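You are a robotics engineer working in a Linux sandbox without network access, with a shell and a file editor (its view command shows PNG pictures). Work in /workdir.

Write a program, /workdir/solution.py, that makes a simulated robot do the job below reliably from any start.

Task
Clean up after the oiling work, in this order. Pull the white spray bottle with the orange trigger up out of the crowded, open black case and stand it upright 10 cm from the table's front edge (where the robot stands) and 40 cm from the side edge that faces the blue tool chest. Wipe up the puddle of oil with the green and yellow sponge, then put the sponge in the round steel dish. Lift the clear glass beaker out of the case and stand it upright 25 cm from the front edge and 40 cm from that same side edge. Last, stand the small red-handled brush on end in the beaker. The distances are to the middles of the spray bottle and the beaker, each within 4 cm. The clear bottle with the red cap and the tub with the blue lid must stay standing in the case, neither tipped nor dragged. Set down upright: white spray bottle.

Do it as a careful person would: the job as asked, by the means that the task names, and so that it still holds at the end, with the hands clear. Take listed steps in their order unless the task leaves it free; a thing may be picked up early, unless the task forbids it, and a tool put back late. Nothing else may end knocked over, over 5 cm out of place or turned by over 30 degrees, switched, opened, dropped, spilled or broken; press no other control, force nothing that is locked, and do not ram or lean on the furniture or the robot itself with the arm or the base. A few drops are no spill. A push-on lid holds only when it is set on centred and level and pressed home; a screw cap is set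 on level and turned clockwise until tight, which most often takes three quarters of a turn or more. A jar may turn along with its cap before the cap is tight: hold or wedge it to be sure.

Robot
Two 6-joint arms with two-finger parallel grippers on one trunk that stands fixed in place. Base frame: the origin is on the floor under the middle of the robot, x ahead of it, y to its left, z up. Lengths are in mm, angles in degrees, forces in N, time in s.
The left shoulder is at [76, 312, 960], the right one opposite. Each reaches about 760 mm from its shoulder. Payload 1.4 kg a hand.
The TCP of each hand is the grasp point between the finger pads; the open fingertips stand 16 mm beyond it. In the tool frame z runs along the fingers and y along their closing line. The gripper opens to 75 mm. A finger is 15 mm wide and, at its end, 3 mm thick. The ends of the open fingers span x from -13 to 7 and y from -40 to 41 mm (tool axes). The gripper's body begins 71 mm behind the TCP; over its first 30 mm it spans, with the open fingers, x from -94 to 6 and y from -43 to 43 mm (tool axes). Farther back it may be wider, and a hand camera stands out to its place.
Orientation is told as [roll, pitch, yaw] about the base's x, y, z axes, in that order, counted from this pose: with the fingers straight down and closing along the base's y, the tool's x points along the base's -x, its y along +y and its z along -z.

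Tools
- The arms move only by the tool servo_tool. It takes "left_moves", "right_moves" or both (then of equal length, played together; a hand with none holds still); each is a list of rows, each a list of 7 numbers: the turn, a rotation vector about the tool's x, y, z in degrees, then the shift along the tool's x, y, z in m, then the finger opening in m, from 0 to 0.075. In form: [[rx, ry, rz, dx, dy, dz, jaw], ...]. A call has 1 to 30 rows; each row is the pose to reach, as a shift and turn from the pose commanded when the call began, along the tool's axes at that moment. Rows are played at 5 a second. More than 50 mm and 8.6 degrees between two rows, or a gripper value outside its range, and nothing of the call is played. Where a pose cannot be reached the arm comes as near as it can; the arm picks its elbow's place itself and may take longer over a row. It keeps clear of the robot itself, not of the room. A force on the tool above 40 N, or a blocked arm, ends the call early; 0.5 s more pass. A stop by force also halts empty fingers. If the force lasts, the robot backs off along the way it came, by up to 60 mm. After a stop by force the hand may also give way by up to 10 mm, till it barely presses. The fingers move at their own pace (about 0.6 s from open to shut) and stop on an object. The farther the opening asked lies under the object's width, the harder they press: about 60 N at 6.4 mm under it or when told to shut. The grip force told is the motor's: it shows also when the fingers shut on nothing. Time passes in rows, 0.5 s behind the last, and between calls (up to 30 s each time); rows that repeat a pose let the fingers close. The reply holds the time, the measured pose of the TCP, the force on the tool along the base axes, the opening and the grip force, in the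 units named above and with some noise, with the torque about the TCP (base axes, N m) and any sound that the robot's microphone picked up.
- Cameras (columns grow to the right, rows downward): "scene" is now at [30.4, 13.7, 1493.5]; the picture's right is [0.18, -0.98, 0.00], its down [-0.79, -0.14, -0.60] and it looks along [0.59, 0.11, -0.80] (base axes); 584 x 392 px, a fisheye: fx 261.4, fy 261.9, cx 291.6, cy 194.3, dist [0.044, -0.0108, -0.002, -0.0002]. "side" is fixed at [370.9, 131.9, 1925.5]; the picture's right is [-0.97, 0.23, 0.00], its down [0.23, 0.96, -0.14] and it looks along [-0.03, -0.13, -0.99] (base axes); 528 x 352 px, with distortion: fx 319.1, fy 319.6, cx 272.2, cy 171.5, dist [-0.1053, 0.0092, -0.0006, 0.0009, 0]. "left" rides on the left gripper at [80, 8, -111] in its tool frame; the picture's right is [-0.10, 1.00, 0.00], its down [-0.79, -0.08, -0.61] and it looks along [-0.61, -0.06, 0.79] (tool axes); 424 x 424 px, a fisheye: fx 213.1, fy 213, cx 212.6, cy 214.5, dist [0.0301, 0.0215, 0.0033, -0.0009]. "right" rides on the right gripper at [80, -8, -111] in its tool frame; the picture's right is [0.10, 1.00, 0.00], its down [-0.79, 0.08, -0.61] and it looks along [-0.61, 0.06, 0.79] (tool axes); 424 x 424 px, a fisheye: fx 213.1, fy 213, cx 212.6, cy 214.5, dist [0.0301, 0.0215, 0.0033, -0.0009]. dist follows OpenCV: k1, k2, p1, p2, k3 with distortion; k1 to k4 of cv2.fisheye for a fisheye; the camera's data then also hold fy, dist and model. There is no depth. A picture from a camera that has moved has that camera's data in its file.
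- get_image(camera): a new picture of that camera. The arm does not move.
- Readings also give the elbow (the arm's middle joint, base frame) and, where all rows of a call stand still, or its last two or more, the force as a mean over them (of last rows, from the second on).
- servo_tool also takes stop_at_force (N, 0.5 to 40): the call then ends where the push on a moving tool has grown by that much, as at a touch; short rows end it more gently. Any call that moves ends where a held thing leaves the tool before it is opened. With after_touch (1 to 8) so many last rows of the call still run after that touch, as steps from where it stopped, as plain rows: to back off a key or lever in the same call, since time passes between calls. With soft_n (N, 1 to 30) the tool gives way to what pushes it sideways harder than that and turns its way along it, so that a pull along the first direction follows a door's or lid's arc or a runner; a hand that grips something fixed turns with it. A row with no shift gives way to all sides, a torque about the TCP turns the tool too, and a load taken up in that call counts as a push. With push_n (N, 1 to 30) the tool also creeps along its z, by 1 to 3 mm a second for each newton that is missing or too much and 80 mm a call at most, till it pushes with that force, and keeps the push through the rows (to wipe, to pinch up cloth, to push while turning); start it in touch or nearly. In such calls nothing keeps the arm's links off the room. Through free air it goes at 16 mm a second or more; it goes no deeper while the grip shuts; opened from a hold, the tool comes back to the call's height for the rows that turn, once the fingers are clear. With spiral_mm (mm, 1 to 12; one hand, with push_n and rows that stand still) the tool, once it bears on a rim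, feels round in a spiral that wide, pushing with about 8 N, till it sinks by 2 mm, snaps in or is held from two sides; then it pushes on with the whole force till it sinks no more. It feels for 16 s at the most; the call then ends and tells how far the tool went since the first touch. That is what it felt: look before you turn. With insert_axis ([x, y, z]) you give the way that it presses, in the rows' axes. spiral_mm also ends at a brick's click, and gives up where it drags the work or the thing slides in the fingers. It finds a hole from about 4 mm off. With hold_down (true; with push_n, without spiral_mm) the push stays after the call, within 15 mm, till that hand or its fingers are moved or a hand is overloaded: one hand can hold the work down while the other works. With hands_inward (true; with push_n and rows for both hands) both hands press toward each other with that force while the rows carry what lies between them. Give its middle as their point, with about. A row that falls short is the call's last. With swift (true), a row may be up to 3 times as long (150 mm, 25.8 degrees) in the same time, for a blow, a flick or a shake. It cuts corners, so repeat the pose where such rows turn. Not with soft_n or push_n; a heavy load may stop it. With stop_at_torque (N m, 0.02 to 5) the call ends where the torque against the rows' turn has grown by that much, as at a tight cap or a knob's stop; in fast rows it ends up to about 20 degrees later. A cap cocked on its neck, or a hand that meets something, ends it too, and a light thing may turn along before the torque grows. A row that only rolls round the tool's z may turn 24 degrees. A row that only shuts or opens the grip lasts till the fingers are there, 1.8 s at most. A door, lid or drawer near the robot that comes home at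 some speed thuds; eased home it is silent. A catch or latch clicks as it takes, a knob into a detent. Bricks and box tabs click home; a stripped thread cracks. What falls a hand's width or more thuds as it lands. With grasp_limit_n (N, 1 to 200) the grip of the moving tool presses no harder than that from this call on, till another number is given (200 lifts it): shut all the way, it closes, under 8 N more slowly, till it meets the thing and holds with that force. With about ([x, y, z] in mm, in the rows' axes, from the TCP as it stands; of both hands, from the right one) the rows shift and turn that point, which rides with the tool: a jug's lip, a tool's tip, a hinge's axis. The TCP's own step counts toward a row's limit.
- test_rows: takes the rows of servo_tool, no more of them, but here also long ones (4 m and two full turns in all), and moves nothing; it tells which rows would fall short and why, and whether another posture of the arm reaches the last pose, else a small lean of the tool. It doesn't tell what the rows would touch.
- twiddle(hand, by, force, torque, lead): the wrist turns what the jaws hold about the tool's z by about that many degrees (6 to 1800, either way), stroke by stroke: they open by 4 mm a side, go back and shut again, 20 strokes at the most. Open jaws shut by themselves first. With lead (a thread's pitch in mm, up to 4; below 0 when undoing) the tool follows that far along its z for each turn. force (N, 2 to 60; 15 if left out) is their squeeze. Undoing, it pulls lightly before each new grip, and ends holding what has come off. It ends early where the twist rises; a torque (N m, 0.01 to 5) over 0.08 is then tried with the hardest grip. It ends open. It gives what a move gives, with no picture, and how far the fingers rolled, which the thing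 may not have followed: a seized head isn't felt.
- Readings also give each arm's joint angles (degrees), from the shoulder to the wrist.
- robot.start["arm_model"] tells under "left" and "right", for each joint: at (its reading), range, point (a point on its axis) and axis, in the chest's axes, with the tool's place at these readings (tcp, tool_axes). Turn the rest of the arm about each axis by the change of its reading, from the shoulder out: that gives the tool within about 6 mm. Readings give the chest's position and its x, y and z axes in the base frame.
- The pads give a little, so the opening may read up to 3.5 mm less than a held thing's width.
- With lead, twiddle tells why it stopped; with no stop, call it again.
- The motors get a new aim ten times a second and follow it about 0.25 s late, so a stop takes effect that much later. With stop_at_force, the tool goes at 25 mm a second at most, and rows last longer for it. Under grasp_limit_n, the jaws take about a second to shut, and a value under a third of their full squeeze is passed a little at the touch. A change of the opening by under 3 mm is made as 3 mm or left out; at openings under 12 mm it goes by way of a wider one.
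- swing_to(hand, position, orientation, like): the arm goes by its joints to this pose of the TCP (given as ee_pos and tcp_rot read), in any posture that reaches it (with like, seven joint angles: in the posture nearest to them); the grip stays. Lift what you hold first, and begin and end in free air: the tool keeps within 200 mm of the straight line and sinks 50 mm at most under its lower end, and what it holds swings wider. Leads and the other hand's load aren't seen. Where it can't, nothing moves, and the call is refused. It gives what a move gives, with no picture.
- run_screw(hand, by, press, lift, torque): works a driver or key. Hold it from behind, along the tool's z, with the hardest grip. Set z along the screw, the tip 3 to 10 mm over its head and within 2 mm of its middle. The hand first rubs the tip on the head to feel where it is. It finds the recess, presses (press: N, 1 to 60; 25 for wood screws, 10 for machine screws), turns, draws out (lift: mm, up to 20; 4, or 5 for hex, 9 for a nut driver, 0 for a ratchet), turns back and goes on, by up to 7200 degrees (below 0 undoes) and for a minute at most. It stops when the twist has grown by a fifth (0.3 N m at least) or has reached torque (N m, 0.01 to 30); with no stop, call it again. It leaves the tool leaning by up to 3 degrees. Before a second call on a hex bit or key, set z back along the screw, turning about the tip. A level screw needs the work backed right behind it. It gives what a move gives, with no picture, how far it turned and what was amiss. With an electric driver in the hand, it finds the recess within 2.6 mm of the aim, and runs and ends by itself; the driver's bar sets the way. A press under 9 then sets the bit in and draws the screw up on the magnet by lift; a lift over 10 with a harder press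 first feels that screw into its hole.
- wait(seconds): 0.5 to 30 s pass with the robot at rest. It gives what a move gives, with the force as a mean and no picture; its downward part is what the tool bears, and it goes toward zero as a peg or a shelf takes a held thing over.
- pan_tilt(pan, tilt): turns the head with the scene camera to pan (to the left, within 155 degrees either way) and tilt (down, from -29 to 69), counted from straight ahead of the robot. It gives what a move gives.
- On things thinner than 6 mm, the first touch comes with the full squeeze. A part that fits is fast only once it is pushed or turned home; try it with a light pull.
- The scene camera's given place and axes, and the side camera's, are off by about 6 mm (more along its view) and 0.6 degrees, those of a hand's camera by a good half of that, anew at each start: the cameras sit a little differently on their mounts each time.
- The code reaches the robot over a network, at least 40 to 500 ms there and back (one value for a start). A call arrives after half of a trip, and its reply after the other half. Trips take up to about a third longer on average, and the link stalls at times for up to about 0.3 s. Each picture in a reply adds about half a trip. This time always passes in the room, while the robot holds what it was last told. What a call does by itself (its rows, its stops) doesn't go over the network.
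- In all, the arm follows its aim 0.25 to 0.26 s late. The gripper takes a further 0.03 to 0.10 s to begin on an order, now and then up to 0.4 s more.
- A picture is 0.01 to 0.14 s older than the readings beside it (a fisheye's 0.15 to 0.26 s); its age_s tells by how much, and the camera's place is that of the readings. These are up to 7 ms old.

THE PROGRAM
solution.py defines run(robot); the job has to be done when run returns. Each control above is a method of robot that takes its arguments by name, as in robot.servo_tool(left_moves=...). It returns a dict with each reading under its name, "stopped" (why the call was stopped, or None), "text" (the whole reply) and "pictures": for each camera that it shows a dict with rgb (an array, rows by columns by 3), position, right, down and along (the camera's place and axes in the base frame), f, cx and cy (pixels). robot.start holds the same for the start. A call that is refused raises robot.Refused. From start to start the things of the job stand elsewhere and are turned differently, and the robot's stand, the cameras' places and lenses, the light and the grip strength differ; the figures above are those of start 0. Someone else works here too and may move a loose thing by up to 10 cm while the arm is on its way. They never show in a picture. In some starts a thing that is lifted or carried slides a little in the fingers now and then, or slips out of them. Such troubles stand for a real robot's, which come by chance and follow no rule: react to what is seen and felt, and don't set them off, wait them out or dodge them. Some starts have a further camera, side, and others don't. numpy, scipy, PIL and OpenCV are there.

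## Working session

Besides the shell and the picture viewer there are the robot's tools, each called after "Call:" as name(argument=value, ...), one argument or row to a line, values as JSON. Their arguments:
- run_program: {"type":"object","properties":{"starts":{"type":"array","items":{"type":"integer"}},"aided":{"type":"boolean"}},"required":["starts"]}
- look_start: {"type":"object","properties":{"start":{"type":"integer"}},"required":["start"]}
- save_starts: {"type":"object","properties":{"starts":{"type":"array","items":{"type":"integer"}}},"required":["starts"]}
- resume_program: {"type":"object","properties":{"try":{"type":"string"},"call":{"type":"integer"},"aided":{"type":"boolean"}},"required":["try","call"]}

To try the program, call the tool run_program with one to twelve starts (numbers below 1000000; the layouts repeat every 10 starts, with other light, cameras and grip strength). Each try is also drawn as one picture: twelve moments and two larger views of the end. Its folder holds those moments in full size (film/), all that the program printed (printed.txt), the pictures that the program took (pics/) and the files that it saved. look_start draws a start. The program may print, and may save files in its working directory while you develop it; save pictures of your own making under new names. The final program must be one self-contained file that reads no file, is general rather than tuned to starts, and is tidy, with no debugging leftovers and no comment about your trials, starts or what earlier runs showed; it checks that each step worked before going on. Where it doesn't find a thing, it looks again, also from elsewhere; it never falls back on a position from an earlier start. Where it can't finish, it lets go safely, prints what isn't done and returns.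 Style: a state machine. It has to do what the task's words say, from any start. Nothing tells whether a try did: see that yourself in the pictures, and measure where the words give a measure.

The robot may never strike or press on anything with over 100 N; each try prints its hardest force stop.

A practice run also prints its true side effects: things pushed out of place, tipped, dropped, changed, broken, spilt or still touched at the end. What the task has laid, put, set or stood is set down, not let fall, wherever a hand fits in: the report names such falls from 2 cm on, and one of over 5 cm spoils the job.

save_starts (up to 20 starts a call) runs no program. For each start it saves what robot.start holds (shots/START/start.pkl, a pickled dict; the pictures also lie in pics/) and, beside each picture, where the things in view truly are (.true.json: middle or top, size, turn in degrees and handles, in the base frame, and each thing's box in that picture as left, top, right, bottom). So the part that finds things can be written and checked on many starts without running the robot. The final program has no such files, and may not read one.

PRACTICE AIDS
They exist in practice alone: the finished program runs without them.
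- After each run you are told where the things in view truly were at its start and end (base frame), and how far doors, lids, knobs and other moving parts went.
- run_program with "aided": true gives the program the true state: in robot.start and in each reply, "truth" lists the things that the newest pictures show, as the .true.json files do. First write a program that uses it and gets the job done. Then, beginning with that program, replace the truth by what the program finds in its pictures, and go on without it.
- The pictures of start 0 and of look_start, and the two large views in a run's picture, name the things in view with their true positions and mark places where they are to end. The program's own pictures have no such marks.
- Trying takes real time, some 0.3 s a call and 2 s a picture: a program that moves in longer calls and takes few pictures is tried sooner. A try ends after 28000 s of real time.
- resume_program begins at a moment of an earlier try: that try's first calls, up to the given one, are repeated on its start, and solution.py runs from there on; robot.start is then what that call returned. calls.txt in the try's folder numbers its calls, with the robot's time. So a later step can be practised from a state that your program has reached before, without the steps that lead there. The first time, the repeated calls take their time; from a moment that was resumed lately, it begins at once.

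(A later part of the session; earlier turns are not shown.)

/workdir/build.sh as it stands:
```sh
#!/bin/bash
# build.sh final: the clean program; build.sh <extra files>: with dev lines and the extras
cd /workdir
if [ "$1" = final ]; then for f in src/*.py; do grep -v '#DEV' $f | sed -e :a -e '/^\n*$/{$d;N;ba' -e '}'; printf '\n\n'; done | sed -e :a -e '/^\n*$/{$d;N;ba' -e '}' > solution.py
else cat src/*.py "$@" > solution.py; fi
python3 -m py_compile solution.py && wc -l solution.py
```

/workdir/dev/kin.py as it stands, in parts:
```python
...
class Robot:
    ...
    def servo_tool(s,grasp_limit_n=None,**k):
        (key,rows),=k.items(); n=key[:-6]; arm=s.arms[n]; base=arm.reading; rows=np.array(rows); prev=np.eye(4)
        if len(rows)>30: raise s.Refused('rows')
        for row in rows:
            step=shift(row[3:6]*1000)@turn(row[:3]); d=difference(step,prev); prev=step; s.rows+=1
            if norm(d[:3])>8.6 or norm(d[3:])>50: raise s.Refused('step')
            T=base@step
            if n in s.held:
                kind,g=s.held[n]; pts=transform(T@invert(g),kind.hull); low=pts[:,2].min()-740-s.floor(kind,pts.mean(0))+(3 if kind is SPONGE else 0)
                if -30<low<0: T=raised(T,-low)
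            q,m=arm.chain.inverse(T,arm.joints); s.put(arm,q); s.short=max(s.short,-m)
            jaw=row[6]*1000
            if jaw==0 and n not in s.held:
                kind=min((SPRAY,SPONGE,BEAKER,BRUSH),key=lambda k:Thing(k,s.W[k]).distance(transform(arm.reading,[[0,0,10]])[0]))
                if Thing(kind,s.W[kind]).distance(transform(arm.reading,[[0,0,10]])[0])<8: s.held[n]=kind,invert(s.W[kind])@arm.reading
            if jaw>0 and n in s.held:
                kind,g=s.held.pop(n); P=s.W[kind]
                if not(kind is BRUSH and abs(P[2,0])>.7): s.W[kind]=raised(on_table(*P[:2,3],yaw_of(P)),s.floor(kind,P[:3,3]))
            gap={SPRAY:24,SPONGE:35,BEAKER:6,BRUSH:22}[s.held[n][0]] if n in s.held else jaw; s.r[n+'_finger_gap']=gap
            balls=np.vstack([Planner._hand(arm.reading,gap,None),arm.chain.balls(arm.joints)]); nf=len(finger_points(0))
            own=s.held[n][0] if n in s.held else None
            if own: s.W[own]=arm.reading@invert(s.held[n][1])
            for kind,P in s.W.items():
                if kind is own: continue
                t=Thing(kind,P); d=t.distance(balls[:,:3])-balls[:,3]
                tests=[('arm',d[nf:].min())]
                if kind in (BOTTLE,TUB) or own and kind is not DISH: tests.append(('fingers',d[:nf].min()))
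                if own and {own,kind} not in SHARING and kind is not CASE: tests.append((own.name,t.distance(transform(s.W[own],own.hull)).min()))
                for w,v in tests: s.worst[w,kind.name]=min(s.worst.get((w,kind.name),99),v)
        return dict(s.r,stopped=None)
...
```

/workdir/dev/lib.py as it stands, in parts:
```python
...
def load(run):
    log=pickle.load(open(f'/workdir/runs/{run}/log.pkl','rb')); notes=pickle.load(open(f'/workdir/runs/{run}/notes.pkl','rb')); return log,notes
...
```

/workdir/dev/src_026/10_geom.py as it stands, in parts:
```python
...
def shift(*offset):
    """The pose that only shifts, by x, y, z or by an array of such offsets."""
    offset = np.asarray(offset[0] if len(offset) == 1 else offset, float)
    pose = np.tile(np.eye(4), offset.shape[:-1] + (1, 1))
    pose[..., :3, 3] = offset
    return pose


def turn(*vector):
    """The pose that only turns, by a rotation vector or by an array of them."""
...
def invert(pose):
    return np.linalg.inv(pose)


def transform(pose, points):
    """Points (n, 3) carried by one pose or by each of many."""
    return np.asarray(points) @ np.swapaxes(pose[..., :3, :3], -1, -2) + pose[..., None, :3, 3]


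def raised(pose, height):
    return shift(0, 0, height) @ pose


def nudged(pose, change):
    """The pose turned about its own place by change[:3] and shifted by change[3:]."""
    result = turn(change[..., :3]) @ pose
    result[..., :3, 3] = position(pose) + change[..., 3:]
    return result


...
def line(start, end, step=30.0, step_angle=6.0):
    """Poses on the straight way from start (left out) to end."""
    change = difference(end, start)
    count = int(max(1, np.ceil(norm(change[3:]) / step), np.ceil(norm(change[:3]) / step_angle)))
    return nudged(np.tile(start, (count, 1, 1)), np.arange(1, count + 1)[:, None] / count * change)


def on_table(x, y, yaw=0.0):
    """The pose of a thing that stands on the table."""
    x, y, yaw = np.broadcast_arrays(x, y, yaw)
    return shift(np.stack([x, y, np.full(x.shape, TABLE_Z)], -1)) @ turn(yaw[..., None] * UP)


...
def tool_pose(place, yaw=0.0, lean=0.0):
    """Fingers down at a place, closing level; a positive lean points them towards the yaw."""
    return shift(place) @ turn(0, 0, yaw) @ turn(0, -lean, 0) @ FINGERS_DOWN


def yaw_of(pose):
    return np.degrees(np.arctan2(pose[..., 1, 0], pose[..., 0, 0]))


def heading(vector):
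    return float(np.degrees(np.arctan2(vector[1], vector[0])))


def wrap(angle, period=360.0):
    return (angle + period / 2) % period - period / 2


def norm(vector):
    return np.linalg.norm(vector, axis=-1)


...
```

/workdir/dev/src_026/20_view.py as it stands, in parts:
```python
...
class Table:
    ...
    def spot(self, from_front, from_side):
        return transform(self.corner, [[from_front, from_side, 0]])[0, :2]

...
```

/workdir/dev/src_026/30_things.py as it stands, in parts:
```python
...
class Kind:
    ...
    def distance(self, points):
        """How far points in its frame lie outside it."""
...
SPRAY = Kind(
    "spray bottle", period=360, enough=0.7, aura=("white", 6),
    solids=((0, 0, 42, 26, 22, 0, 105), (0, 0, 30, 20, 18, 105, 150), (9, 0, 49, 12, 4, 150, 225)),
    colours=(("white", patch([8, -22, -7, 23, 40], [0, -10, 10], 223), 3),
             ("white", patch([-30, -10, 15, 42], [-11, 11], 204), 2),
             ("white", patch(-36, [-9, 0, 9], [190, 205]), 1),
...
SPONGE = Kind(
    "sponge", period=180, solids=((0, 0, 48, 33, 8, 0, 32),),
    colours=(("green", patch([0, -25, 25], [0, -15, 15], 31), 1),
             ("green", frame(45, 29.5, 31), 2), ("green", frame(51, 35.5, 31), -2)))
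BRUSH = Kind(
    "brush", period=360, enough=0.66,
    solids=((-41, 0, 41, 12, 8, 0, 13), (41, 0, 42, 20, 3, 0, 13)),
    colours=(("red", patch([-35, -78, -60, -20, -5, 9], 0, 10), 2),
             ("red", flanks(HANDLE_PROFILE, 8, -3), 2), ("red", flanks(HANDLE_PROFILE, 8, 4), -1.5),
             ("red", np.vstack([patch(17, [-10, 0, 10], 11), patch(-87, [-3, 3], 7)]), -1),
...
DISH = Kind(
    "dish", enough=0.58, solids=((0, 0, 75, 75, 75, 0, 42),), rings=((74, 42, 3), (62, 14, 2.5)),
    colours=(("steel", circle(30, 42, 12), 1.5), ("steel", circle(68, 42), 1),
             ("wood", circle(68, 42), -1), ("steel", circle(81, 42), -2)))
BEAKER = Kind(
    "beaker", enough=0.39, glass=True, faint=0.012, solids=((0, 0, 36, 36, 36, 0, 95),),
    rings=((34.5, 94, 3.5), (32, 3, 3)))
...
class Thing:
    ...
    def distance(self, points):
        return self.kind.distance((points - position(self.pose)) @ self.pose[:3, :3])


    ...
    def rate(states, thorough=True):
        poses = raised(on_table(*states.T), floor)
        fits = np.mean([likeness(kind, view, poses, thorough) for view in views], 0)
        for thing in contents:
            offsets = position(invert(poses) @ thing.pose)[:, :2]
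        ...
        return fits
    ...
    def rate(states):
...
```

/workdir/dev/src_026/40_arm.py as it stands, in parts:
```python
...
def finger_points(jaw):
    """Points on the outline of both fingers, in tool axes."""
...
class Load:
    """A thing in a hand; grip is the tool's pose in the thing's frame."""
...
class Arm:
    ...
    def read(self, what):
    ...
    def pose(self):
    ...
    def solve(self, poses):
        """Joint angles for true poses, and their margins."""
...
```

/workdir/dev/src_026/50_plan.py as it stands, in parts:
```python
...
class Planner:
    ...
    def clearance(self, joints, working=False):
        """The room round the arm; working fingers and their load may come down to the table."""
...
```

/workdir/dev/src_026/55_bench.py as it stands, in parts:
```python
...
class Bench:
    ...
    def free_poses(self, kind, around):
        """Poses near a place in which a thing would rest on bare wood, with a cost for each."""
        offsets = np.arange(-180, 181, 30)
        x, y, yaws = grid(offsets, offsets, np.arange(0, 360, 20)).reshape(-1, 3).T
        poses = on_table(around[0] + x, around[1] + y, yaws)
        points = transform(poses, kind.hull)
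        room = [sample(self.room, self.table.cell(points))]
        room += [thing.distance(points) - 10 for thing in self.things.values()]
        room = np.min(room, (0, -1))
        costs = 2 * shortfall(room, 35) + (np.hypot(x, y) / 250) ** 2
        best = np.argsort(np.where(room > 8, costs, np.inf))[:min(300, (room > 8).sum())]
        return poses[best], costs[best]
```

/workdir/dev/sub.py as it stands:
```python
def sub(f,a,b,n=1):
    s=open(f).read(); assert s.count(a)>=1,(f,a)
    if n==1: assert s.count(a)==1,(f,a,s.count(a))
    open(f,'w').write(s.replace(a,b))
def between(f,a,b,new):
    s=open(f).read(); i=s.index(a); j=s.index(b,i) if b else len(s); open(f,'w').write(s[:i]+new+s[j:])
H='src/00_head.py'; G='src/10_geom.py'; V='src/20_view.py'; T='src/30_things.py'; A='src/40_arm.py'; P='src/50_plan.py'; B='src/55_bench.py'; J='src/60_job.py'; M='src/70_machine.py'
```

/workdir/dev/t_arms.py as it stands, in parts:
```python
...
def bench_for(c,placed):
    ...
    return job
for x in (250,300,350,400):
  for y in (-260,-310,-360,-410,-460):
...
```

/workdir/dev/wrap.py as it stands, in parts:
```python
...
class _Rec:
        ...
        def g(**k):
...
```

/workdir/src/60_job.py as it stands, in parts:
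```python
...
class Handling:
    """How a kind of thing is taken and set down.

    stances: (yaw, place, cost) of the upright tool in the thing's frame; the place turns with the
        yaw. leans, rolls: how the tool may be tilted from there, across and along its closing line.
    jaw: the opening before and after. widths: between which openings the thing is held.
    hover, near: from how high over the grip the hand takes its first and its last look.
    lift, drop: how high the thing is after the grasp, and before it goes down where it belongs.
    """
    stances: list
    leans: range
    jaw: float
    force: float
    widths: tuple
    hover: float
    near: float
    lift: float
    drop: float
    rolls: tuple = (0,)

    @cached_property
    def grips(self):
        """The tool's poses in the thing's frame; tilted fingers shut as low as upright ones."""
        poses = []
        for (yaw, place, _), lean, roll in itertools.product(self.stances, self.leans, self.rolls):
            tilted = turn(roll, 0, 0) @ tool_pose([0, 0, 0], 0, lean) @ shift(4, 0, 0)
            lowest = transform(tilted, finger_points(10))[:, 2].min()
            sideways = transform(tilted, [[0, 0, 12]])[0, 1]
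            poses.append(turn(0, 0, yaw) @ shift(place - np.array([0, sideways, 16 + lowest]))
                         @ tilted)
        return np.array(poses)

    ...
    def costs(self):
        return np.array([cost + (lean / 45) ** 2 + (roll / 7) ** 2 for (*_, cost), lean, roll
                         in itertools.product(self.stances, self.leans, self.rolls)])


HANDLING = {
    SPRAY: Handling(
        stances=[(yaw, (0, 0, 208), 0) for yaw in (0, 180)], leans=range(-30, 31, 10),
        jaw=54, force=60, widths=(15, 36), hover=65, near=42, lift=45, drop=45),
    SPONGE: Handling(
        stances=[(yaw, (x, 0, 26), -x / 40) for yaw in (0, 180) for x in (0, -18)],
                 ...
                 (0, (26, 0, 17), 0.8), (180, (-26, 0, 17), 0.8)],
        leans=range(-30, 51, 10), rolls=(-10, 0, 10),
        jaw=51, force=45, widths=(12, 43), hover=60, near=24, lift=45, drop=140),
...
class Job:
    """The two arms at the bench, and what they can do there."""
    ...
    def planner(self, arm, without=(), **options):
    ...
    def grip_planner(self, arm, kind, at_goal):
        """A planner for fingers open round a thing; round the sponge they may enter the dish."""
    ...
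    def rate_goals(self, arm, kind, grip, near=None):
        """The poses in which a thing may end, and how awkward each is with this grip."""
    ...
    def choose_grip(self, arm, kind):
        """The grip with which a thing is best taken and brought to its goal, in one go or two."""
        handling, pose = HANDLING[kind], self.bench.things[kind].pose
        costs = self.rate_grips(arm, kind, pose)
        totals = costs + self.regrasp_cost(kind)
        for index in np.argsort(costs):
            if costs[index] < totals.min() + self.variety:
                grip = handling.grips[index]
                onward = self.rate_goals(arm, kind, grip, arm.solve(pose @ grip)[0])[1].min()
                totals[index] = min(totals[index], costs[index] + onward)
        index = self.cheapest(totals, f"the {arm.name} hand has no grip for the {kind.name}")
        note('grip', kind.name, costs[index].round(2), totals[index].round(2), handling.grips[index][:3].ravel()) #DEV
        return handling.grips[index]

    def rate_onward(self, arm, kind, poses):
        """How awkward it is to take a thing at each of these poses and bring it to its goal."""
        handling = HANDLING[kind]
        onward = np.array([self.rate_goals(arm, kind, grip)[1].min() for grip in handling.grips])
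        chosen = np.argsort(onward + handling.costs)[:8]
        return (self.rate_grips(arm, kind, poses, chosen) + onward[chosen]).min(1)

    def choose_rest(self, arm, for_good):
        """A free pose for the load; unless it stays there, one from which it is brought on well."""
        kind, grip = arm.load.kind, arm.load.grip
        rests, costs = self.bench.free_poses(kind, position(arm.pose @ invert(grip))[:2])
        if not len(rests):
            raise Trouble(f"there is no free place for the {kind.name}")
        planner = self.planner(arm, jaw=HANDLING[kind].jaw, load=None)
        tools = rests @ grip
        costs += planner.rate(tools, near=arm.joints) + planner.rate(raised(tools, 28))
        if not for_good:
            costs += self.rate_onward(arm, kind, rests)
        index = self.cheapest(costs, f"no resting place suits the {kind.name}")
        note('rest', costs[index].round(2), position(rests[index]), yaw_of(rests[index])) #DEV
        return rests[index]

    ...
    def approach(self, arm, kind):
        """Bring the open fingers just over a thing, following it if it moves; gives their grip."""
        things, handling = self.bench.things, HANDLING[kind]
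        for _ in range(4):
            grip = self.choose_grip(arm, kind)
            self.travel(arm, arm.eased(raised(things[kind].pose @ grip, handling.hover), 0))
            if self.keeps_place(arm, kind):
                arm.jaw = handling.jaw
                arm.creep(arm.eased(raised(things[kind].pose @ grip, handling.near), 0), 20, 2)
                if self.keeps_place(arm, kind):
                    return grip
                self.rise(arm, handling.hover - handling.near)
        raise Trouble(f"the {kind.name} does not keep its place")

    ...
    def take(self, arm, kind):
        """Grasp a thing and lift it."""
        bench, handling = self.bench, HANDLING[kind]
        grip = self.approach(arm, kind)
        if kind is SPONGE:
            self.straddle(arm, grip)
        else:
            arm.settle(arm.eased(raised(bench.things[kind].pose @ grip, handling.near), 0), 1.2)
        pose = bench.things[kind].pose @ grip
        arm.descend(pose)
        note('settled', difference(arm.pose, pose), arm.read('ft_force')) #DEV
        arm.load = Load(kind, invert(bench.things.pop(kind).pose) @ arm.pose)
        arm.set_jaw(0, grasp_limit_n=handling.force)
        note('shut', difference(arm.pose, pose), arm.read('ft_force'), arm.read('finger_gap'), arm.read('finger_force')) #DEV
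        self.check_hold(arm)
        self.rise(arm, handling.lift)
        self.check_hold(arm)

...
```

```bash
cd /workdir; export OMP_NUM_THREADS=1 OPENBLAS_NUM_THREADS=1; cat > dev/edit1.py <<'EOF'
from sub import *
sub(B,"offsets = np.arange(-180, 181, 30)","offsets = np.arange(-240, 241, 30)")
sub(B,'''        best = np.argsort(np.where(room > 8, costs, np.inf))[:min(300, (room > 8).sum())]
        return poses[best], costs[best]''','''        return poses[room > 8], costs[room > 8]''')
sub(J,'''        costs += planner.rate(tools, near=arm.joints) + planner.rate(raised(tools, 28))
        if not for_good:''','''        reach = planner.rate(tools, near=arm.joints) + planner.rate(raised(tools, 28))
        best = np.argsort(np.where(np.isfinite(reach), costs, np.inf))[:300]
        rests, costs = rests[best], (costs + reach)[best]
        if not for_good:''')
EOF
python3 dev/edit1.py; cat > dev/t_arms2.py <<'EOF'
exec(open('t_arms.py').read().split('for x in')[0])
for c in ((350,-360),(400,-260),(400,-360),(400,-460)):
  job=bench_for(on_table(*c),()); b=job.bench; arm=job.left
  for roll in (0,4,8):
    out=[]
    h=replace(HANDLING[SPRAY],rolls=(-roll,roll)); T=b.things[SPRAY].pose@h.grips; pl=job.grip_planner(arm,SPRAY,False)
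    q,m=arm.solve(T); m2=arm.solve(raised(T,28))[1]; cl=pl.clearance(q,True); cost=pl.rate(T)+pl.rate(raised(T,28))
    keys=list(itertools.product((0,180),h.leans,h.rolls))
    for i in np.argsort(-np.minimum(np.minimum(m,m2),cl/2))[:4:1+(roll==0)]: out.append('%s m %.0f/%.0f c %.0f %.1f'%(keys[i],m[i],m2[i],cl[i],cost[i]))
    print(c,'; '.join(out))
EOF
cd dev; python3 t_arms2.py
```

```text
(350, -360) (180, 30, 0) m 14/8 c 16 0.8; (180, 20, 0) m 14/7 c 26 0.4
(350, -360) (180, 20, 4) m 20/13 c 29 0.1; (180, 10, 4) m 19/12 c 37 0.1; (180, 0, 4) m 17/11 c 36 0.2; (180, 30, 4) m 20/14 c 21 0.2
(350, -360) (180, 10, 8) m 25/18 c 39 0.0; (180, 0, 8) m 23/17 c 37 0.0; (180, 20, 8) m 26/19 c 33 0.0; (0, 10, -8) m 20/15 c 28 0.0
(400, -260) (180, -20, 0) m 7/-1 c 33 inf; (180, -30, 0) m 6/-2 c 32 inf
(400, -260) (180, -20, 4) m 14/7 c 34 0.4; (180, -10, 4) m 13/7 c 35 0.5; (180, -30, 4) m 13/6 c 33 0.5; (180, 0, 4) m 12/6 c 36 0.6
(400, -260) (180, -20, 8) m 20/14 c 34 0.1; (180, -10, 8) m 20/14 c 35 0.1; (180, -30, 8) m 19/13 c 34 0.1; (180, 0, 8) m 19/13 c 37 0.1
(400, -360) (0, -10, 0) m 7/0 c 1 inf; (0, -20, 0) m 9/2 c -2 inf
(400, -360) (180, 30, 4) m 14/7 c 21 0.6; (180, 20, 4) m 13/6 c 29 0.5; (0, 0, -4) m 12/5 c 16 1.0; (180, 10, 4) m 12/5 c 37 0.6
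(400, -360) (180, 20, 8) m 20/14 c 33 0.1; (180, 30, 8) m 21/14 c 25 0.1; (180, 10, 8) m 19/12 c 39 0.1; (180, 0, 8) m 17/10 c 37 0.2
(400, -460) (180, 30, 0) m 13/5 c 16 1.1; (0, -10, 0) m 8/0 c 1 inf
(400, -460) (180, 30, 4) m 18/13 c 21 0.3; (180, 20, 4) m 15/7 c 29 0.4; (0, -10, -4) m 15/8 c 5 1.8; (0, 0, -4) m 9/1 c 16 inf
(400, -460) (180, 20, 8) m 18/15 c 33 0.0; (180, 30, 8) m 21/18 c 25 0.1; (0, 0, -8) m 12/9 c 21 0.5; (180, 10, 8) m 15/9 c 39 0.3
```

```bash
cd /workdir; export OMP_NUM_THREADS=1 OPENBLAS_NUM_THREADS=1; cat > dev/edit1.py <<'EOF'
from sub import *
sub(J,'''        yaw. leans, rolls: how the tool may be tilted from there, across and along its closing line.
''','''        yaw. leans: how the tool may be tilted from there, across its closing line.
    rolls: (angle, cost) of the tilts along its closing line that serve where nothing else does.
''')
sub(J,"    rolls: tuple = (0,)\n","    rolls: tuple = ((0, 0),)\n")
sub(J,'''        for (yaw, place, _), lean, roll in itertools.product(self.stances, self.leans, self.rolls):
''','''        for (yaw, place, _), lean, (roll, _) in self._choices():
''')
sub(J,'''    @cached_property
    def grips(self):''','''    def _choices(self):
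        return itertools.product(self.stances, self.leans, self.rolls)

    @cached_property
    def grips(self):''')
sub(J,'''        return np.array([cost + (lean / 45) ** 2 + (roll / 7) ** 2 for (*_, cost), lean, roll
                         in itertools.product(self.stances, self.leans, self.rolls)])''','''        return np.array([stance[-1] + (lean / 45) ** 2 + roll[-1]
                         for stance, lean, roll in self._choices()])''')
sub(J,'''(0, 180)], leans=range(-30, 31, 10),
''','''(0, 180)],
        leans=range(-30, 31, 10), rolls=((0, 0), (-4, 1.5), (4, 1.5)),
''')
sub(J,"rolls=(-10, 0, 10),","rolls=((0, 0), (-10, 2), (10, 2)),")
EOF
python3 dev/edit1.py; (python3 dev/kin.py '[1004,1014,1024,1029,1039,1049]' >v/k0.txt & python3 dev/kin.py '[1009,1019,1034,1044,1054,1059]' > v/k1.txt; wait) 2>&1; sort -n v/k0.txt v/k1.txt | sed -e 's/ bea([^)]*)//' -e 's/short 0//' | cut -c1-300
```

```text
1004 FAIL [ 400. -260.] spo(492,-174,-58) bru(631,0,98) dis(700,-193,0) rests 2   67s 6x stand the beaker at its place: the left arm has no clear way.
1009 ok [ 400. -310.] spo(477,-208,-140) bru(655,-57,10) dis(732,-254,0) rests 2  sponge/brush:-1 39s 
1014 ok [ 400. -360.] spo(524,-307,-168) bru(677,-104,157) dis(734,-246,0) rests 2   42s 
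1019 FAIL [ 400. -410.] spo(574,-363,-173) bru(628,-103,-40) dis(726,-346,0) rests 1   35s 6x stand the brush in the beaker: the right hand has no grip for the brush.
1024 FAIL [ 400. -460.] spo(567,-373,15) bru(673,-168,-114) dis(721,-365,0) rests 1   27s 6x stand the spray bottle at its place: no resting place suits the spray bottle.
1029 ok [ 400. -260.] spo(460,-208,126) bru(656,-21,25) dis(682,-208,0) rests 1   29s 
1034 ok [ 400. -310.] spo(530,-208,147) bru(662,-90,-156) dis(742,-203,0) rests 2   39s 
1039 ok [ 400. -360.] spo(584,-315,175) bru(664,-157,68) dis(759,-239,0) rests 1   28s 
1044 ok [ 400. -410.] spo(493,-350,-86) bru(656,-177,-14) dis(706,-334,0) rests 2   79s 5x stand the beaker at its place: the left arm has no clear way.
1049 FAIL [ 400. -460.] spo(528,-404,115) bru(632,-169,-160) dis(739,-311,0) rests 1   25s 6x stand the spray bottle at its place: no resting place suits the spray bottle.
1054 FAIL [ 400. -260.] spo(512,-163,67) bru(625,31,173) dis(715,-127,0) rests 1   14s 6x wipe up the oil: the right arm cannot reach along its way.
1059 ok [ 400. -310.] spo(445,-234,-60) bru(674,-45,-135) dis(741,-155,0) rests 2   45s 
```

```bash
cd /workdir; export OMP_NUM_THREADS=1 OPENBLAS_NUM_THREADS=1; grep -n "rolls" src/60_job.py; (python3 dev/kin.py 'range(10,130,2)' >v/k0.txt 2>&1 & python3 dev/kin.py 'range(11,130,2)' > v/k1.txt 2>&1; wait); sort -n v/k0.txt v/k1.txt > v/k.txt; wc -l v/k.txt; grep -E 'FAIL|[0-9]x |Error' v/k.txt | sed -e 's/short 0//' | cut -c1-300
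```

```text
9:    rolls: (angle, cost) of the tilts along its closing line that serve where nothing else does.
23:    rolls: tuple = ((0, 0),)
26:        return itertools.product(self.stances, self.leans, self.rolls)
49:        leans=range(-30, 31, 10), rolls=((0, 0), (-4, 1.5), (4, 1.5)),
62:        leans=range(-30, 51, 10), rolls=((0, 0), (-10, 2), (10, 2)),
Still running in the background as job /tmp/bash_jobs.1000/91bde304c579 (pid 9865).
```

```bash
cd /workdir; wc -l v/k.txt; grep -E 'FAIL|[0-9]x |Error' v/k.txt | sed -e 's/short 0//' | cut -c1-300; echo; echo near misses:; grep -oE '[a-z ]+/[a-z ]+:-?[0-9]+' v/k.txt | sed 's/^ *//' | sort | uniq -c | sort -k2; grep -oE 'short [0-9]+' v/k.txt | sort | uniq -c; grep -oE 'rests [0-9]+' v/k.txt | sort | uniq -c
```

```text
120 v/k.txt
67 FAIL [ 350. -360.] spo(441,-304,121) bru(613,-134,109) dis(744,-269,0) bea(537,216,0) rests 1   25s 6x stand the brush in the beaker: the right hand has no grip for the brush.

near misses:
      1 fingers/spray bottle:-6
      1 sponge/brush:-0
      1 sponge/brush:-1
      3 sponge/brush:-2
      5 sponge/brush:0
      2 sponge/brush:1
      1 sponge/brush:2
      1 sponge/brush:3
    120 short 0
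     14 rests 0
     83 rests 1
     22 rests 2
      1 rests 3
```

```bash
cd /workdir; export OMP_NUM_THREADS=1 OPENBLAS_NUM_THREADS=1; cat > dev/t_arms3.py <<'EOF'
exec(open('t_arms.py').read().split('for x in')[0])
h=HANDLING[BRUSH]; g=np.random.default_rng(1)
def slanted(a): return np.concatenate([nudged(h.grips,np.tile([0,0,s*a,0,0,0.],(len(h.grips),1))) for s in (-1,1)])
sets={'now':h.grips,'15':slanted(15),'25':slanted(25)}
for c in eval(sys.argv[1]):
    job=bench_for(on_table(*c),(SPRAY,BEAKER)); b=job.bench; del b.things[BRUSH],b.things[SPONGE]; b.things[DISH]=Thing(DISH,on_table(*b.table.spot(340,90)))
    for name,far in (('still',0),('moved',1)):
        poses=[]
        while len(poses)<60:
            a=g.uniform(0,6.3); p=b.table.spot(g.uniform(235,266),g.uniform(200,306))+far*g.uniform(50,100)*np.array([np.cos(a),np.sin(a)]); P=on_table(*p,g.uniform(0,360))
            if min(t.distance(transform(P,BRUSH.hull)).min() for t in b.things.values())>10: poses.append(P)
        poses=np.array(poses); pl=job.grip_planner(job.right,BRUSH,False); ok=np.zeros(len(poses),bool); out=[]
        for n,G in sets.items():
            if (~ok).any():
                T=poses[~ok][:,None]@G; ok[~ok]=np.isfinite(pl.rate(T)+pl.rate(raised(T,28))).any(1)
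            out.append('%s %.2f'%(n,ok.mean()))
        print(c,name,*out,' '.join('(%d,%d,%d)'%(*p[:2,3],yaw_of(p)) for p in poses[~ok][:6]),flush=True)
EOF
cd dev; (python3 t_arms3.py '((250,-360),(300,-310),(300,-360))' > ../v/k0.txt & python3 t_arms3.py '((300,-410),(350,-360),(350,-310))' > ../v/k1.txt; wait); cat ../v/k0.txt ../v/k1.txt
cd ..; python3 - <<'EOF'
import pickle,glob,numpy as np
for f in sorted(glob.glob('/workdir/runs/0[12]*/log.pkl')):
    log=pickle.load(open(f,'rb')); last={}; 
    for n,k,r in log:
        for t in r.get('truth') or []:
            if t['name'] in('grease brush','sponge','parts dish','measuring beaker','degreaser bottle'):
                c=np.array(t['centre']); p=last.get(t['name'])
                if p is not None and 'left_ee_pos' in r and abs(c[2]-p[0][2])<1 and np.linalg.norm(c-p[0])>25 and min(r['left_finger_gap'],r['right_finger_gap'])>50 and p[2]:
                    print(f.split('/')[-2],t['name'],p[0][:2],(c-p[0])[:2],p[1],t.get('yaw'))
                if 'left_ee_pos' in r: last[t['name']]=(c,t.get('yaw'),min(r['left_finger_gap'],r['right_finger_gap'])>50)
        if 'left_ee_pos' in r and min(r['left_finger_gap'],r['right_finger_gap'])<50:
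            for nme in list(last):
                if min(np.linalg.norm(last[nme][0][:2]-r[s+'_ee_pos'][:2]) for s in('left','right'))<70: del last[nme]
EOF
```

```text
(250, -360) still now 1.00 15 1.00 25 1.00 
(250, -360) moved now 1.00 15 1.00 25 1.00 
(300, -310) still now 1.00 15 1.00 25 1.00 
(300, -310) moved now 0.88 15 0.92 25 0.95 (623,-21,-77) (616,22,2) (640,-40,-79)
(300, -360) still now 1.00 15 1.00 25 1.00 
(300, -360) moved now 0.95 15 0.97 25 0.98 (626,-2,26)
(300, -410) still now 1.00 15 1.00 25 1.00 
(300, -410) moved now 0.97 15 1.00 25 1.00 
(350, -360) still now 0.93 15 1.00 25 1.00 
(350, -360) moved now 0.83 15 0.83 25 0.93 (669,-90,-63) (673,-71,-77) (666,-27,2) (690,-90,-79)
(350, -310) still now 0.85 15 0.97 25 1.00 
(350, -310) moved now 0.90 15 0.95 25 0.95 (676,47,26) (681,-36,-64) (680,-45,91)
010_start0 grease brush [535. -56.] [-64.   1.] 101.0 113.0
010_start0 grease brush [471. -55.] [-31.   1.] 113.0 114.0
012_start4 grease brush [ 437. -162.] [-18.  70.] -39.0 -41.0
013_start42 grease brush [ 516. -104.] [  8. -57.] -26.0 -28.0
013_start49 grease brush [494. -35.] [-58. -11.] 160.0 164.0
017_start89 grease brush [ 400. -158.] [-61.  10.] 99.0 101.0
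018_start68 grease brush [ 556. -159.] [-24. -96.] -106.0 -106.0
020_start110 grease brush [535. -56.] [-50.   7.] 100.0 108.0
020_start114 grease brush [557. -68.] [-60.  15.] 4.0 6.0
020_start118 grease brush [ 549. -159.] [-82.  38.] -96.0 -98.0
025_start130 grease brush [535. -56.] [-52. -71.] 101.0 106.0
026_start142 grease brush [ 516. -104.] [-94.  14.] -26.0 -27.0
026_start147 grease brush [ 488. -191.] [-49.   0.] -101.0 -107.0
```

```bash
cd /workdir; export OMP_NUM_THREADS=1 OPENBLAS_NUM_THREADS=1; sed -i -e "s/^def slanted.*/G0=h.grips[::3]\ndef slanted(a,G=G0): return np.concatenate([nudged(G,np.tile([0,0,s*a,0,0,0.],(len(G),1))) for s in (-1,1)])/" -e "s/^sets=.*/sets={'now':h.grips,'20':slanted(20),'30':slanted(30),'40':slanted(40),'r25':slanted(25,h.grips)}/" -e "s/len(poses)<60/len(poses)<150/" -e "s/,('moved',1))/,)/" dev/t_arms3.py; cd dev; (python3 t_arms3.py '((350,-410),(350,-360))' > ../v/k0.txt & python3 t_arms3.py '((350,-310),(400,-360))' > ../v/k1.txt; wait); cat ../v/k0.txt ../v/k1.txt; cat resume.py; cat x0.py
```

```text
(350, -410) still now 1.00 20 1.00 30 1.00 40 1.00 r25 1.00 
(350, -360) still now 0.93 20 0.97 30 1.00 40 1.00 r25 1.00 
(350, -310) still now 0.85 20 0.87 30 0.96 40 0.99 r25 1.00 
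(400, -360) still now 0.68 20 0.72 30 0.78 40 0.88 r25 0.95 (660,-89,-76) (665,-116,-77) (643,-58,144) (657,-92,-79) (662,-85,-56) (665,-94,-68)


# ---- development: rebuild the state from a log, then go on live
class _Halt(BaseException): pass
class _Hybrid:
    def __init__(s,r,log,upto): s._r=r; s.log=log; s.i=0; s.upto=upto; s.start=log[0][2]; s.Refused=r.Refused
    def __getattr__(s,n):
        def g(**k):
            s.i+=1
            if s.i<=s.upto:
                assert s.log[s.i][0]==n,(s.i,n); 
                if s.i==s.upto: _switch()
                return s.log[s.i][2]
            return getattr(s._r,n)(**k)
        return g
_run2=run
def run(robot):
    try: _run2(_Hybrid(robot,_pickle.load(open(f'/workdir/runs/{_RUN}/log.pkl','rb')),_UPTO))
    except _Halt: pass
def _halt(self): raise _Halt
_RUN,_UPTO='021_start127',187
def _switch():
    pass
HANDLING[BEAKER]=replace(HANDLING[BEAKER],force=200)
Machine.brush=_halt
Machine.recover=_halt
```

```bash
cd /workdir; export OMP_NUM_THREADS=1 OPENBLAS_NUM_THREADS=1; cat > dev/edit1.py <<'EOF'
from sub import *
sub(J,'''    rolls: (angle, cost) of the tilts along its closing line that serve where nothing else does.
''','''    skews: (roll, slant, cost) for where nothing else reaches; the closing line is tilted by the
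        roll, and turned by the slant from lying square to the thing.
''')
between(J,"    rolls: tuple = ((0, 0),)","HANDLING = {",'''    skews: tuple = ()

    def _choices(self):
        return itertools.product(self.stances, self.leans, ((0, 0, 0), *self.skews))

    def _grips(self, slanted):
        poses = []
        for (yaw, place, _), lean, (roll, slant, _) in self._choices():
            tilted = turn(roll, 0, 0) @ tool_pose([0, 0, 0], slanted * slant, lean) @ shift(4, 0, 0)
            lowest = transform(tilted, finger_points(10))[:, 2].min()
            sideways = transform(tilted, [[0, 0, 12]])[0, 1]
            poses.append(turn(0, 0, yaw) @ shift(place - np.array([0, sideways, 16 + lowest]))
                         @ tilted)
        return np.array(poses)

    @cached_property
    def grips(self):
        """The tool's poses in the thing's frame; tilted fingers shut as low as upright ones."""
        return self._grips(slanted=True)

    @cached_property
    def squared(self):
        """The same grips once the shutting fingers have turned the thing square between them."""
        return self._grips(slanted=False)

    @cached_property
    def costs(self):
        return np.array([stance[-1] + (lean / 45) ** 2 + skew[-1]
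                         for stance, lean, skew in self._choices()])


''')
sub(J,"stance[-1] + (lean / 45) ** 2 + skew[-1]","cost + (lean / 45) ** 2 + extra")
sub(J,"for stance, lean, skew in self._choices()","for (*_, cost), lean, (*_, extra) in self._choices()")
sub(J,"rolls=((0, 0), (-4, 1.5), (4, 1.5)),","skews=((-4, 0, 1.5), (4, 0, 1.5)),")
sub(J,"rolls=((0, 0), (-10, 2), (10, 2)),","skews=((-10, 0, 2), (10, 0, 2), (0, -30, 4), (0, 30, 4)),")
sub(J,'''        """The grip with which a thing is best taken and brought to its goal, in one go or two."""''','''        """The index of the grip that best takes a thing and brings it on, in one go or two."""''')
sub(J,'''                grip = handling.grips[index]
                onward = self.rate_goals(arm, kind, grip, arm.solve(pose @ grip)[0])[1].min()
''','''                joints = arm.solve(pose @ handling.grips[index])[0]
                onward = self.rate_goals(arm, kind, handling.squared[index], joints)[1].min()
''')
sub(J,"        return handling.grips[index]\n","        return index\n")
sub(J,'''        onward = np.array([self.rate_goals(arm, kind, grip)[1].min() for grip in handling.grips])
        chosen = np.argsort(onward + handling.costs)[:8]
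''','''        onward = np.array([self.rate_goals(arm, kind, grip)[1].min() if cost < 2.5 else np.inf
                           for grip, cost in zip(handling.squared, handling.costs)])
        chosen = np.argsort(onward + handling.costs)[:8]
''')
sub(J,'''following it if it moves; gives their grip."""''','''following it if it moves.

        Gives the index of the grip that they are set for.
        """''')
sub(J,'''            grip = self.choose_grip(arm, kind)
''','''            index = self.choose_grip(arm, kind)
            grip = handling.grips[index]
''')
sub(J,"                    return grip\n","                    return index\n")
sub(J,'''        grip = self.approach(arm, kind)
''','''        index = self.approach(arm, kind)
        grip = handling.grips[index]
''')
sub(J,'''        arm.load = Load(kind, invert(bench.things.pop(kind).pose) @ arm.pose)
''','''        del bench.things[kind]
        arm.load = Load(kind, handling.squared[index] @ invert(pose) @ arm.pose)
''')
sub('dev/kin.py',"s.held[n]=kind,invert(s.W[kind])@arm.reading","""
                    g=invert(s.W[kind])@arm.reading; tip=transform(g,[[0,0,12]])[0]
                    s.held[n]=kind,(shift(tip)@turn(0,0,-wrap(heading(g[:3,1])-90,180))@shift(-tip)@g if kind is BRUSH else g)""")
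EOF
python3 dev/edit1.py; (python3 dev/kin.py '[67]' & python3 dev/kin.py '[1019]'; wait) 2>&1 | cut -c1-250
cat > dev/x.py <<'EOF'


# ---- experiment: force the last-resort grips
_rate_grips=Job.rate_grips
def _forced(self,arm,kind,poses,chosen=np.s_[:]):
    c=_rate_grips(self,arm,kind,poses,chosen); ch=list(HANDLING[kind]._choices())
    if poses.ndim==2 and not self.failures_seen.get(kind) and not self.regrasps[kind]:
        if kind is BRUSH: c=c+np.array([-4 if s[1] else 50 for _,l,s in ch])
        if kind is SPRAY: c=c+np.array([-1.5 if s[0] else 50 for _,l,s in ch])
        if kind is BEAKER: c=c+np.array([-1 if l==_LEAN[0] else 50 for _,l,s in ch])
    return c
Job.rate_grips=_forced; Job.failures_seen={}
_LEAN=[40]; _run3=run
def run(robot):
    _LEAN[0]=(40,50)[int(robot.start['left_ee_pos'][1])%2]; _run3(robot)
EOF
./build.sh dev/wrap.py dev/x.py
```

```text
67 ok [ 350. -360.] spo(441,-304,121) bru(613,-134,109) dis(744,-269,0) bea(537,216,0) rests 2 short 0  37s 
1019 ok [ 400. -410.] spo(574,-363,-173) bru(628,-103,-40) dis(726,-346,0) bea(576,142,0) rests 2 short 0  39s 
2070 solution.py
```

Call:
run_program(
  starts=[157,167,176,160],
  aided=true,
)

```text
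start 157: the program ran to its end; ended at 526 s after 305 calls; force stops 0; side effects: none; picture: runs/027_start157/film.png
truly, at the start (base frame, mm): degreaser bottle middle [450.0, 243.0, 855.0], turned -90.0 degrees; table front top [500.0, 534.0, 740.0], turned -90.0 degrees; white spirit bottle middle [527.0, 305.0, 864.0], turned -90.0 degrees; grease tub middle [453.0, 338.0, 766.0], turned -90.0 degrees; sponge middle [484.0, -319.0, 756.0]; parts dish middle [654.0, -268.0, 761.0], turned 106.0 degrees; measuring beaker middle [526.0, 192.0, 790.0], turned -90.0 degrees; grease brush middle [596.0, -112.0, 746.0], turned -157.0 degrees; degreaser bottle trigger middle [450.0, 274.0, 923.0], turned to -0.0 degrees (shut 0.0, open 20.0); lid middle [527.0, 305.0, 978.0], turned -90.0 degrees; zip slider middle [393.0, 365.0, 765.0], slid to 197.0 (shut 0.0, open 197.0); grease lid middle [453.0, 338.0, 788.0], turned -90.0 degrees; zip case middle [490.0, 260.0, 754.0], turned 0.0 degrees
truly, at the end (base frame, mm): degreaser bottle middle [457.0, 48.0, 852.0], turned -90.0 degrees; table front top [500.0, 534.0, 740.0], turned -90.0 degrees; white spirit bottle middle [527.0, 305.0, 864.0], turned -90.0 degrees; grease tub middle [453.0, 338.0, 766.0], turned -90.0 degrees; sponge middle [660.0, -267.0, 770.0]; parts dish middle [654.0, -268.0, 761.0], turned 106.0 degrees; measuring beaker middle [594.0, 39.0, 787.0], turned -119.0 degrees; grease brush middle [603.0, 53.0, 818.0], turned -123.0 degrees; lid middle [527.0, 305.0, 978.0], turned -90.0 degrees
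truly, parts that move: degreaser bottle trigger turns from 0 (shut) to 20 (open) degrees: -0 at the start, -0 to -0 on the way, -0 at the end; zip slider slides from 0 (shut) to 197 (open) mm: 197 at the start, 197 to 197 on the way, 197 at the end; case lid turns from 0 (shut) to 170 (open) degrees: 170 at the start, 170 to 170 on the way, 170 at the end; cut-off lever turns from 0 (shut) to 26 (open) degrees: -0 at the start, -0 to -0 on the way, -0 at the end

start 167: the program ran to its end; ended at 477 s after 310 calls; force stops 0; side effects: none; picture: runs/027_start167/film.png
truly, at the start (base frame, mm): degreaser bottle middle [450.0, 243.0, 855.0], turned -90.0 degrees; table front top [500.0, 534.0, 740.0], turned -90.0 degrees; white spirit bottle middle [527.0, 305.0, 864.0], turned -90.0 degrees; grease tub middle [453.0, 338.0, 766.0], turned -90.0 degrees; sponge middle [484.0, -319.0, 756.0]; parts dish middle [654.0, -268.0, 761.0], turned 106.0 degrees; measuring beaker middle [526.0, 192.0, 790.0], turned -90.0 degrees; grease brush middle [596.0, -112.0, 746.0], turned -157.0 degrees; degreaser bottle trigger middle [450.0, 274.0, 923.0], turned to -0.0 degrees (shut 0.0, open 20.0); lid middle [527.0, 305.0, 978.0], turned -90.0 degrees; zip slider middle [393.0, 365.0, 765.0], slid to 197.0 (shut 0.0, open 197.0); grease lid middle [453.0, 338.0, 788.0], turned -90.0 degrees; zip case middle [490.0, 260.0, 754.0], turned 0.0 degrees
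truly, at the end (base frame, mm): degreaser bottle middle [466.0, 54.0, 852.0], turned -92.0 degrees; table front top [500.0, 534.0, 740.0], turned -90.0 degrees; white spirit bottle middle [527.0, 305.0, 864.0], turned -90.0 degrees; grease tub middle [453.0, 338.0, 766.0], turned -90.0 degrees; sponge middle [659.0, -269.0, 770.0]; parts dish middle [654.0, -268.0, 761.0], turned 106.0 degrees; measuring beaker middle [603.0, 38.0, 787.0], turned -129.0 degrees; grease brush middle [605.0, 38.0, 827.0], turned 75.0 degrees; lid middle [527.0, 305.0, 978.0], turned -90.0 degrees
truly, parts that move: degreaser bottle trigger turns from 0 (shut) to 20 (open) degrees: -0 at the start, -0 to -0 on the way, -0 at the end; zip slider slides from 0 (shut) to 197 (open) mm: 197 at the start, 197 to 197 on the way, 197 at the end; case lid turns from 0 (shut) to 170 (open) degrees: 170 at the start, 170 to 170 on the way, 170 at the end; cut-off lever turns from 0 (shut) to 26 (open) degrees: -0 at the start, -0 to -0 on the way, -0 at the end

start 176: the program ran to its end; ended at 462 s after 289 calls; force stops 0; side effects: none; picture: runs/027_start176/film.png
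truly, at the start (base frame, mm): degreaser bottle middle [400.0, 193.0, 855.0], turned -90.0 degrees; table front top [450.0, 484.0, 740.0], turned -90.0 degrees; white spirit bottle middle [477.0, 255.0, 864.0], turned -90.0 degrees; grease tub middle [403.0, 288.0, 766.0], turned -90.0 degrees; sponge middle [440.0, -303.0, 756.0]; parts dish middle [735.0, -331.0, 761.0], turned -2.0 degrees; measuring beaker middle [487.0, 117.0, 790.0], turned 86.0 degrees; grease brush middle [545.0, -140.0, 746.0], turned -16.0 degrees; degreaser bottle trigger middle [400.0, 224.0, 923.0], turned to -0.0 degrees (shut 0.0, open 20.0); lid middle [477.0, 255.0, 978.0], turned -90.0 degrees; zip slider middle [343.0, 315.0, 765.0], slid to 197.0 (shut 0.0, open 197.0); grease lid middle [403.0, 288.0, 788.0], turned -90.0 degrees; zip case middle [440.0, 210.0, 754.0], turned 0.0 degrees
truly, at the end (base frame, mm): degreaser bottle middle [410.0, -4.0, 852.0], turned -90.0 degrees; table front top [450.0, 484.0, 740.0], turned -90.0 degrees; white spirit bottle middle [477.0, 255.0, 864.0], turned -90.0 degrees; grease tub middle [403.0, 288.0, 766.0], turned -90.0 degrees; sponge middle [730.0, -329.0, 770.0]; parts dish middle [735.0, -331.0, 761.0], turned -1.0 degrees; measuring beaker middle [549.0, -32.0, 787.0], turned 54.0 degrees; grease brush middle [554.0, -14.0, 818.0], turned -100.0 degrees; lid middle [477.0, 255.0, 978.0], turned -90.0 degrees
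truly, parts that move: degreaser bottle trigger turns from 0 (shut) to 20 (open) degrees: -0 at the start, -0 to -0 on the way, -0 at the end; zip slider slides from 0 (shut) to 197 (open) mm: 197 at the start, 197 to 197 on the way, 197 at the end; case lid turns from 0 (shut) to 170 (open) degrees: 170 at the start, 170 to 170 on the way, 170 at the end; cut-off lever turns from 0 (shut) to 26 (open) degrees: -0 at the start, -0 to -0 on the way, -0 at the end; parts scale tare button slides from 0 (shut) to 2 (open) mm: -0 at the start, -0 to -0 on the way, -0 at the end

start 160: the program ran to its end; ended at 548 s after 322 calls; force stops 0; side effects: none; picture: runs/027_start160/film.png
truly, at the start (base frame, mm): degreaser bottle middle [400.0, 293.0, 855.0], turned -90.0 degrees; table front top [450.0, 584.0, 740.0], turned -90.0 degrees; white spirit bottle middle [477.0, 355.0, 864.0], turned -90.0 degrees; grease tub middle [403.0, 388.0, 766.0], turned -90.0 degrees; sponge middle [415.0, -268.0, 756.0]; parts dish middle [664.0, -245.0, 761.0], turned -85.0 degrees; measuring beaker middle [476.0, 242.0, 790.0], turned -90.0 degrees; grease brush middle [535.0, -56.0, 746.0], turned 100.0 degrees; degreaser bottle trigger middle [400.0, 324.0, 923.0], turned to -0.0 degrees (shut 0.0, open 20.0); lid middle [477.0, 355.0, 978.0], turned -90.0 degrees; zip slider middle [343.0, 415.0, 765.0], slid to 197.0 (shut 0.0, open 197.0); grease lid middle [403.0, 388.0, 788.0], turned -90.0 degrees; zip case middle [440.0, 310.0, 754.0], turned 0.0 degrees
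truly, at the end (base frame, mm): degreaser bottle middle [412.0, 83.0, 852.0], turned -135.0 degrees; table front top [450.0, 584.0, 740.0], turned -90.0 degrees; white spirit bottle middle [477.0, 355.0, 864.0], turned -90.0 degrees; grease tub middle [403.0, 388.0, 766.0], turned -90.0 degrees; sponge middle [668.0, -247.0, 770.0]; parts dish middle [664.0, -245.0, 761.0], turned -85.0 degrees; measuring beaker middle [568.0, 99.0, 787.0], turned -71.0 degrees; grease brush middle [579.0, 116.0, 823.0], turned -118.0 degrees; lid middle [477.0, 355.0, 978.0], turned -90.0 degrees; grease lid middle [403.0, 388.0, 788.0], turned -90.0 degrees
truly, parts that move: degreaser bottle trigger turns from 0 (shut) to 20 (open) degrees: -0 at the start, -0 to -0 on the way, -0 at the end; zip slider slides from 0 (shut) to 197 (open) mm: 197 at the start, 197 to 197 on the way, 197 at the end; case lid turns from 0 (shut) to 170 (open) degrees: 170 at the start, 170 to 170 on the way, 170 at the end; cut-off lever turns from 0 (shut) to 26 (open) degrees: -0 at the start, -0 to -0 on the way, -0 at the end; parts scale tare button slides from 0 (shut) to 2 (open) mm: -0 at the start, -0 to -0 on the way, -0 at the end
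Trying to stand the beaker at its place: the beaker is not where it belongs.
```

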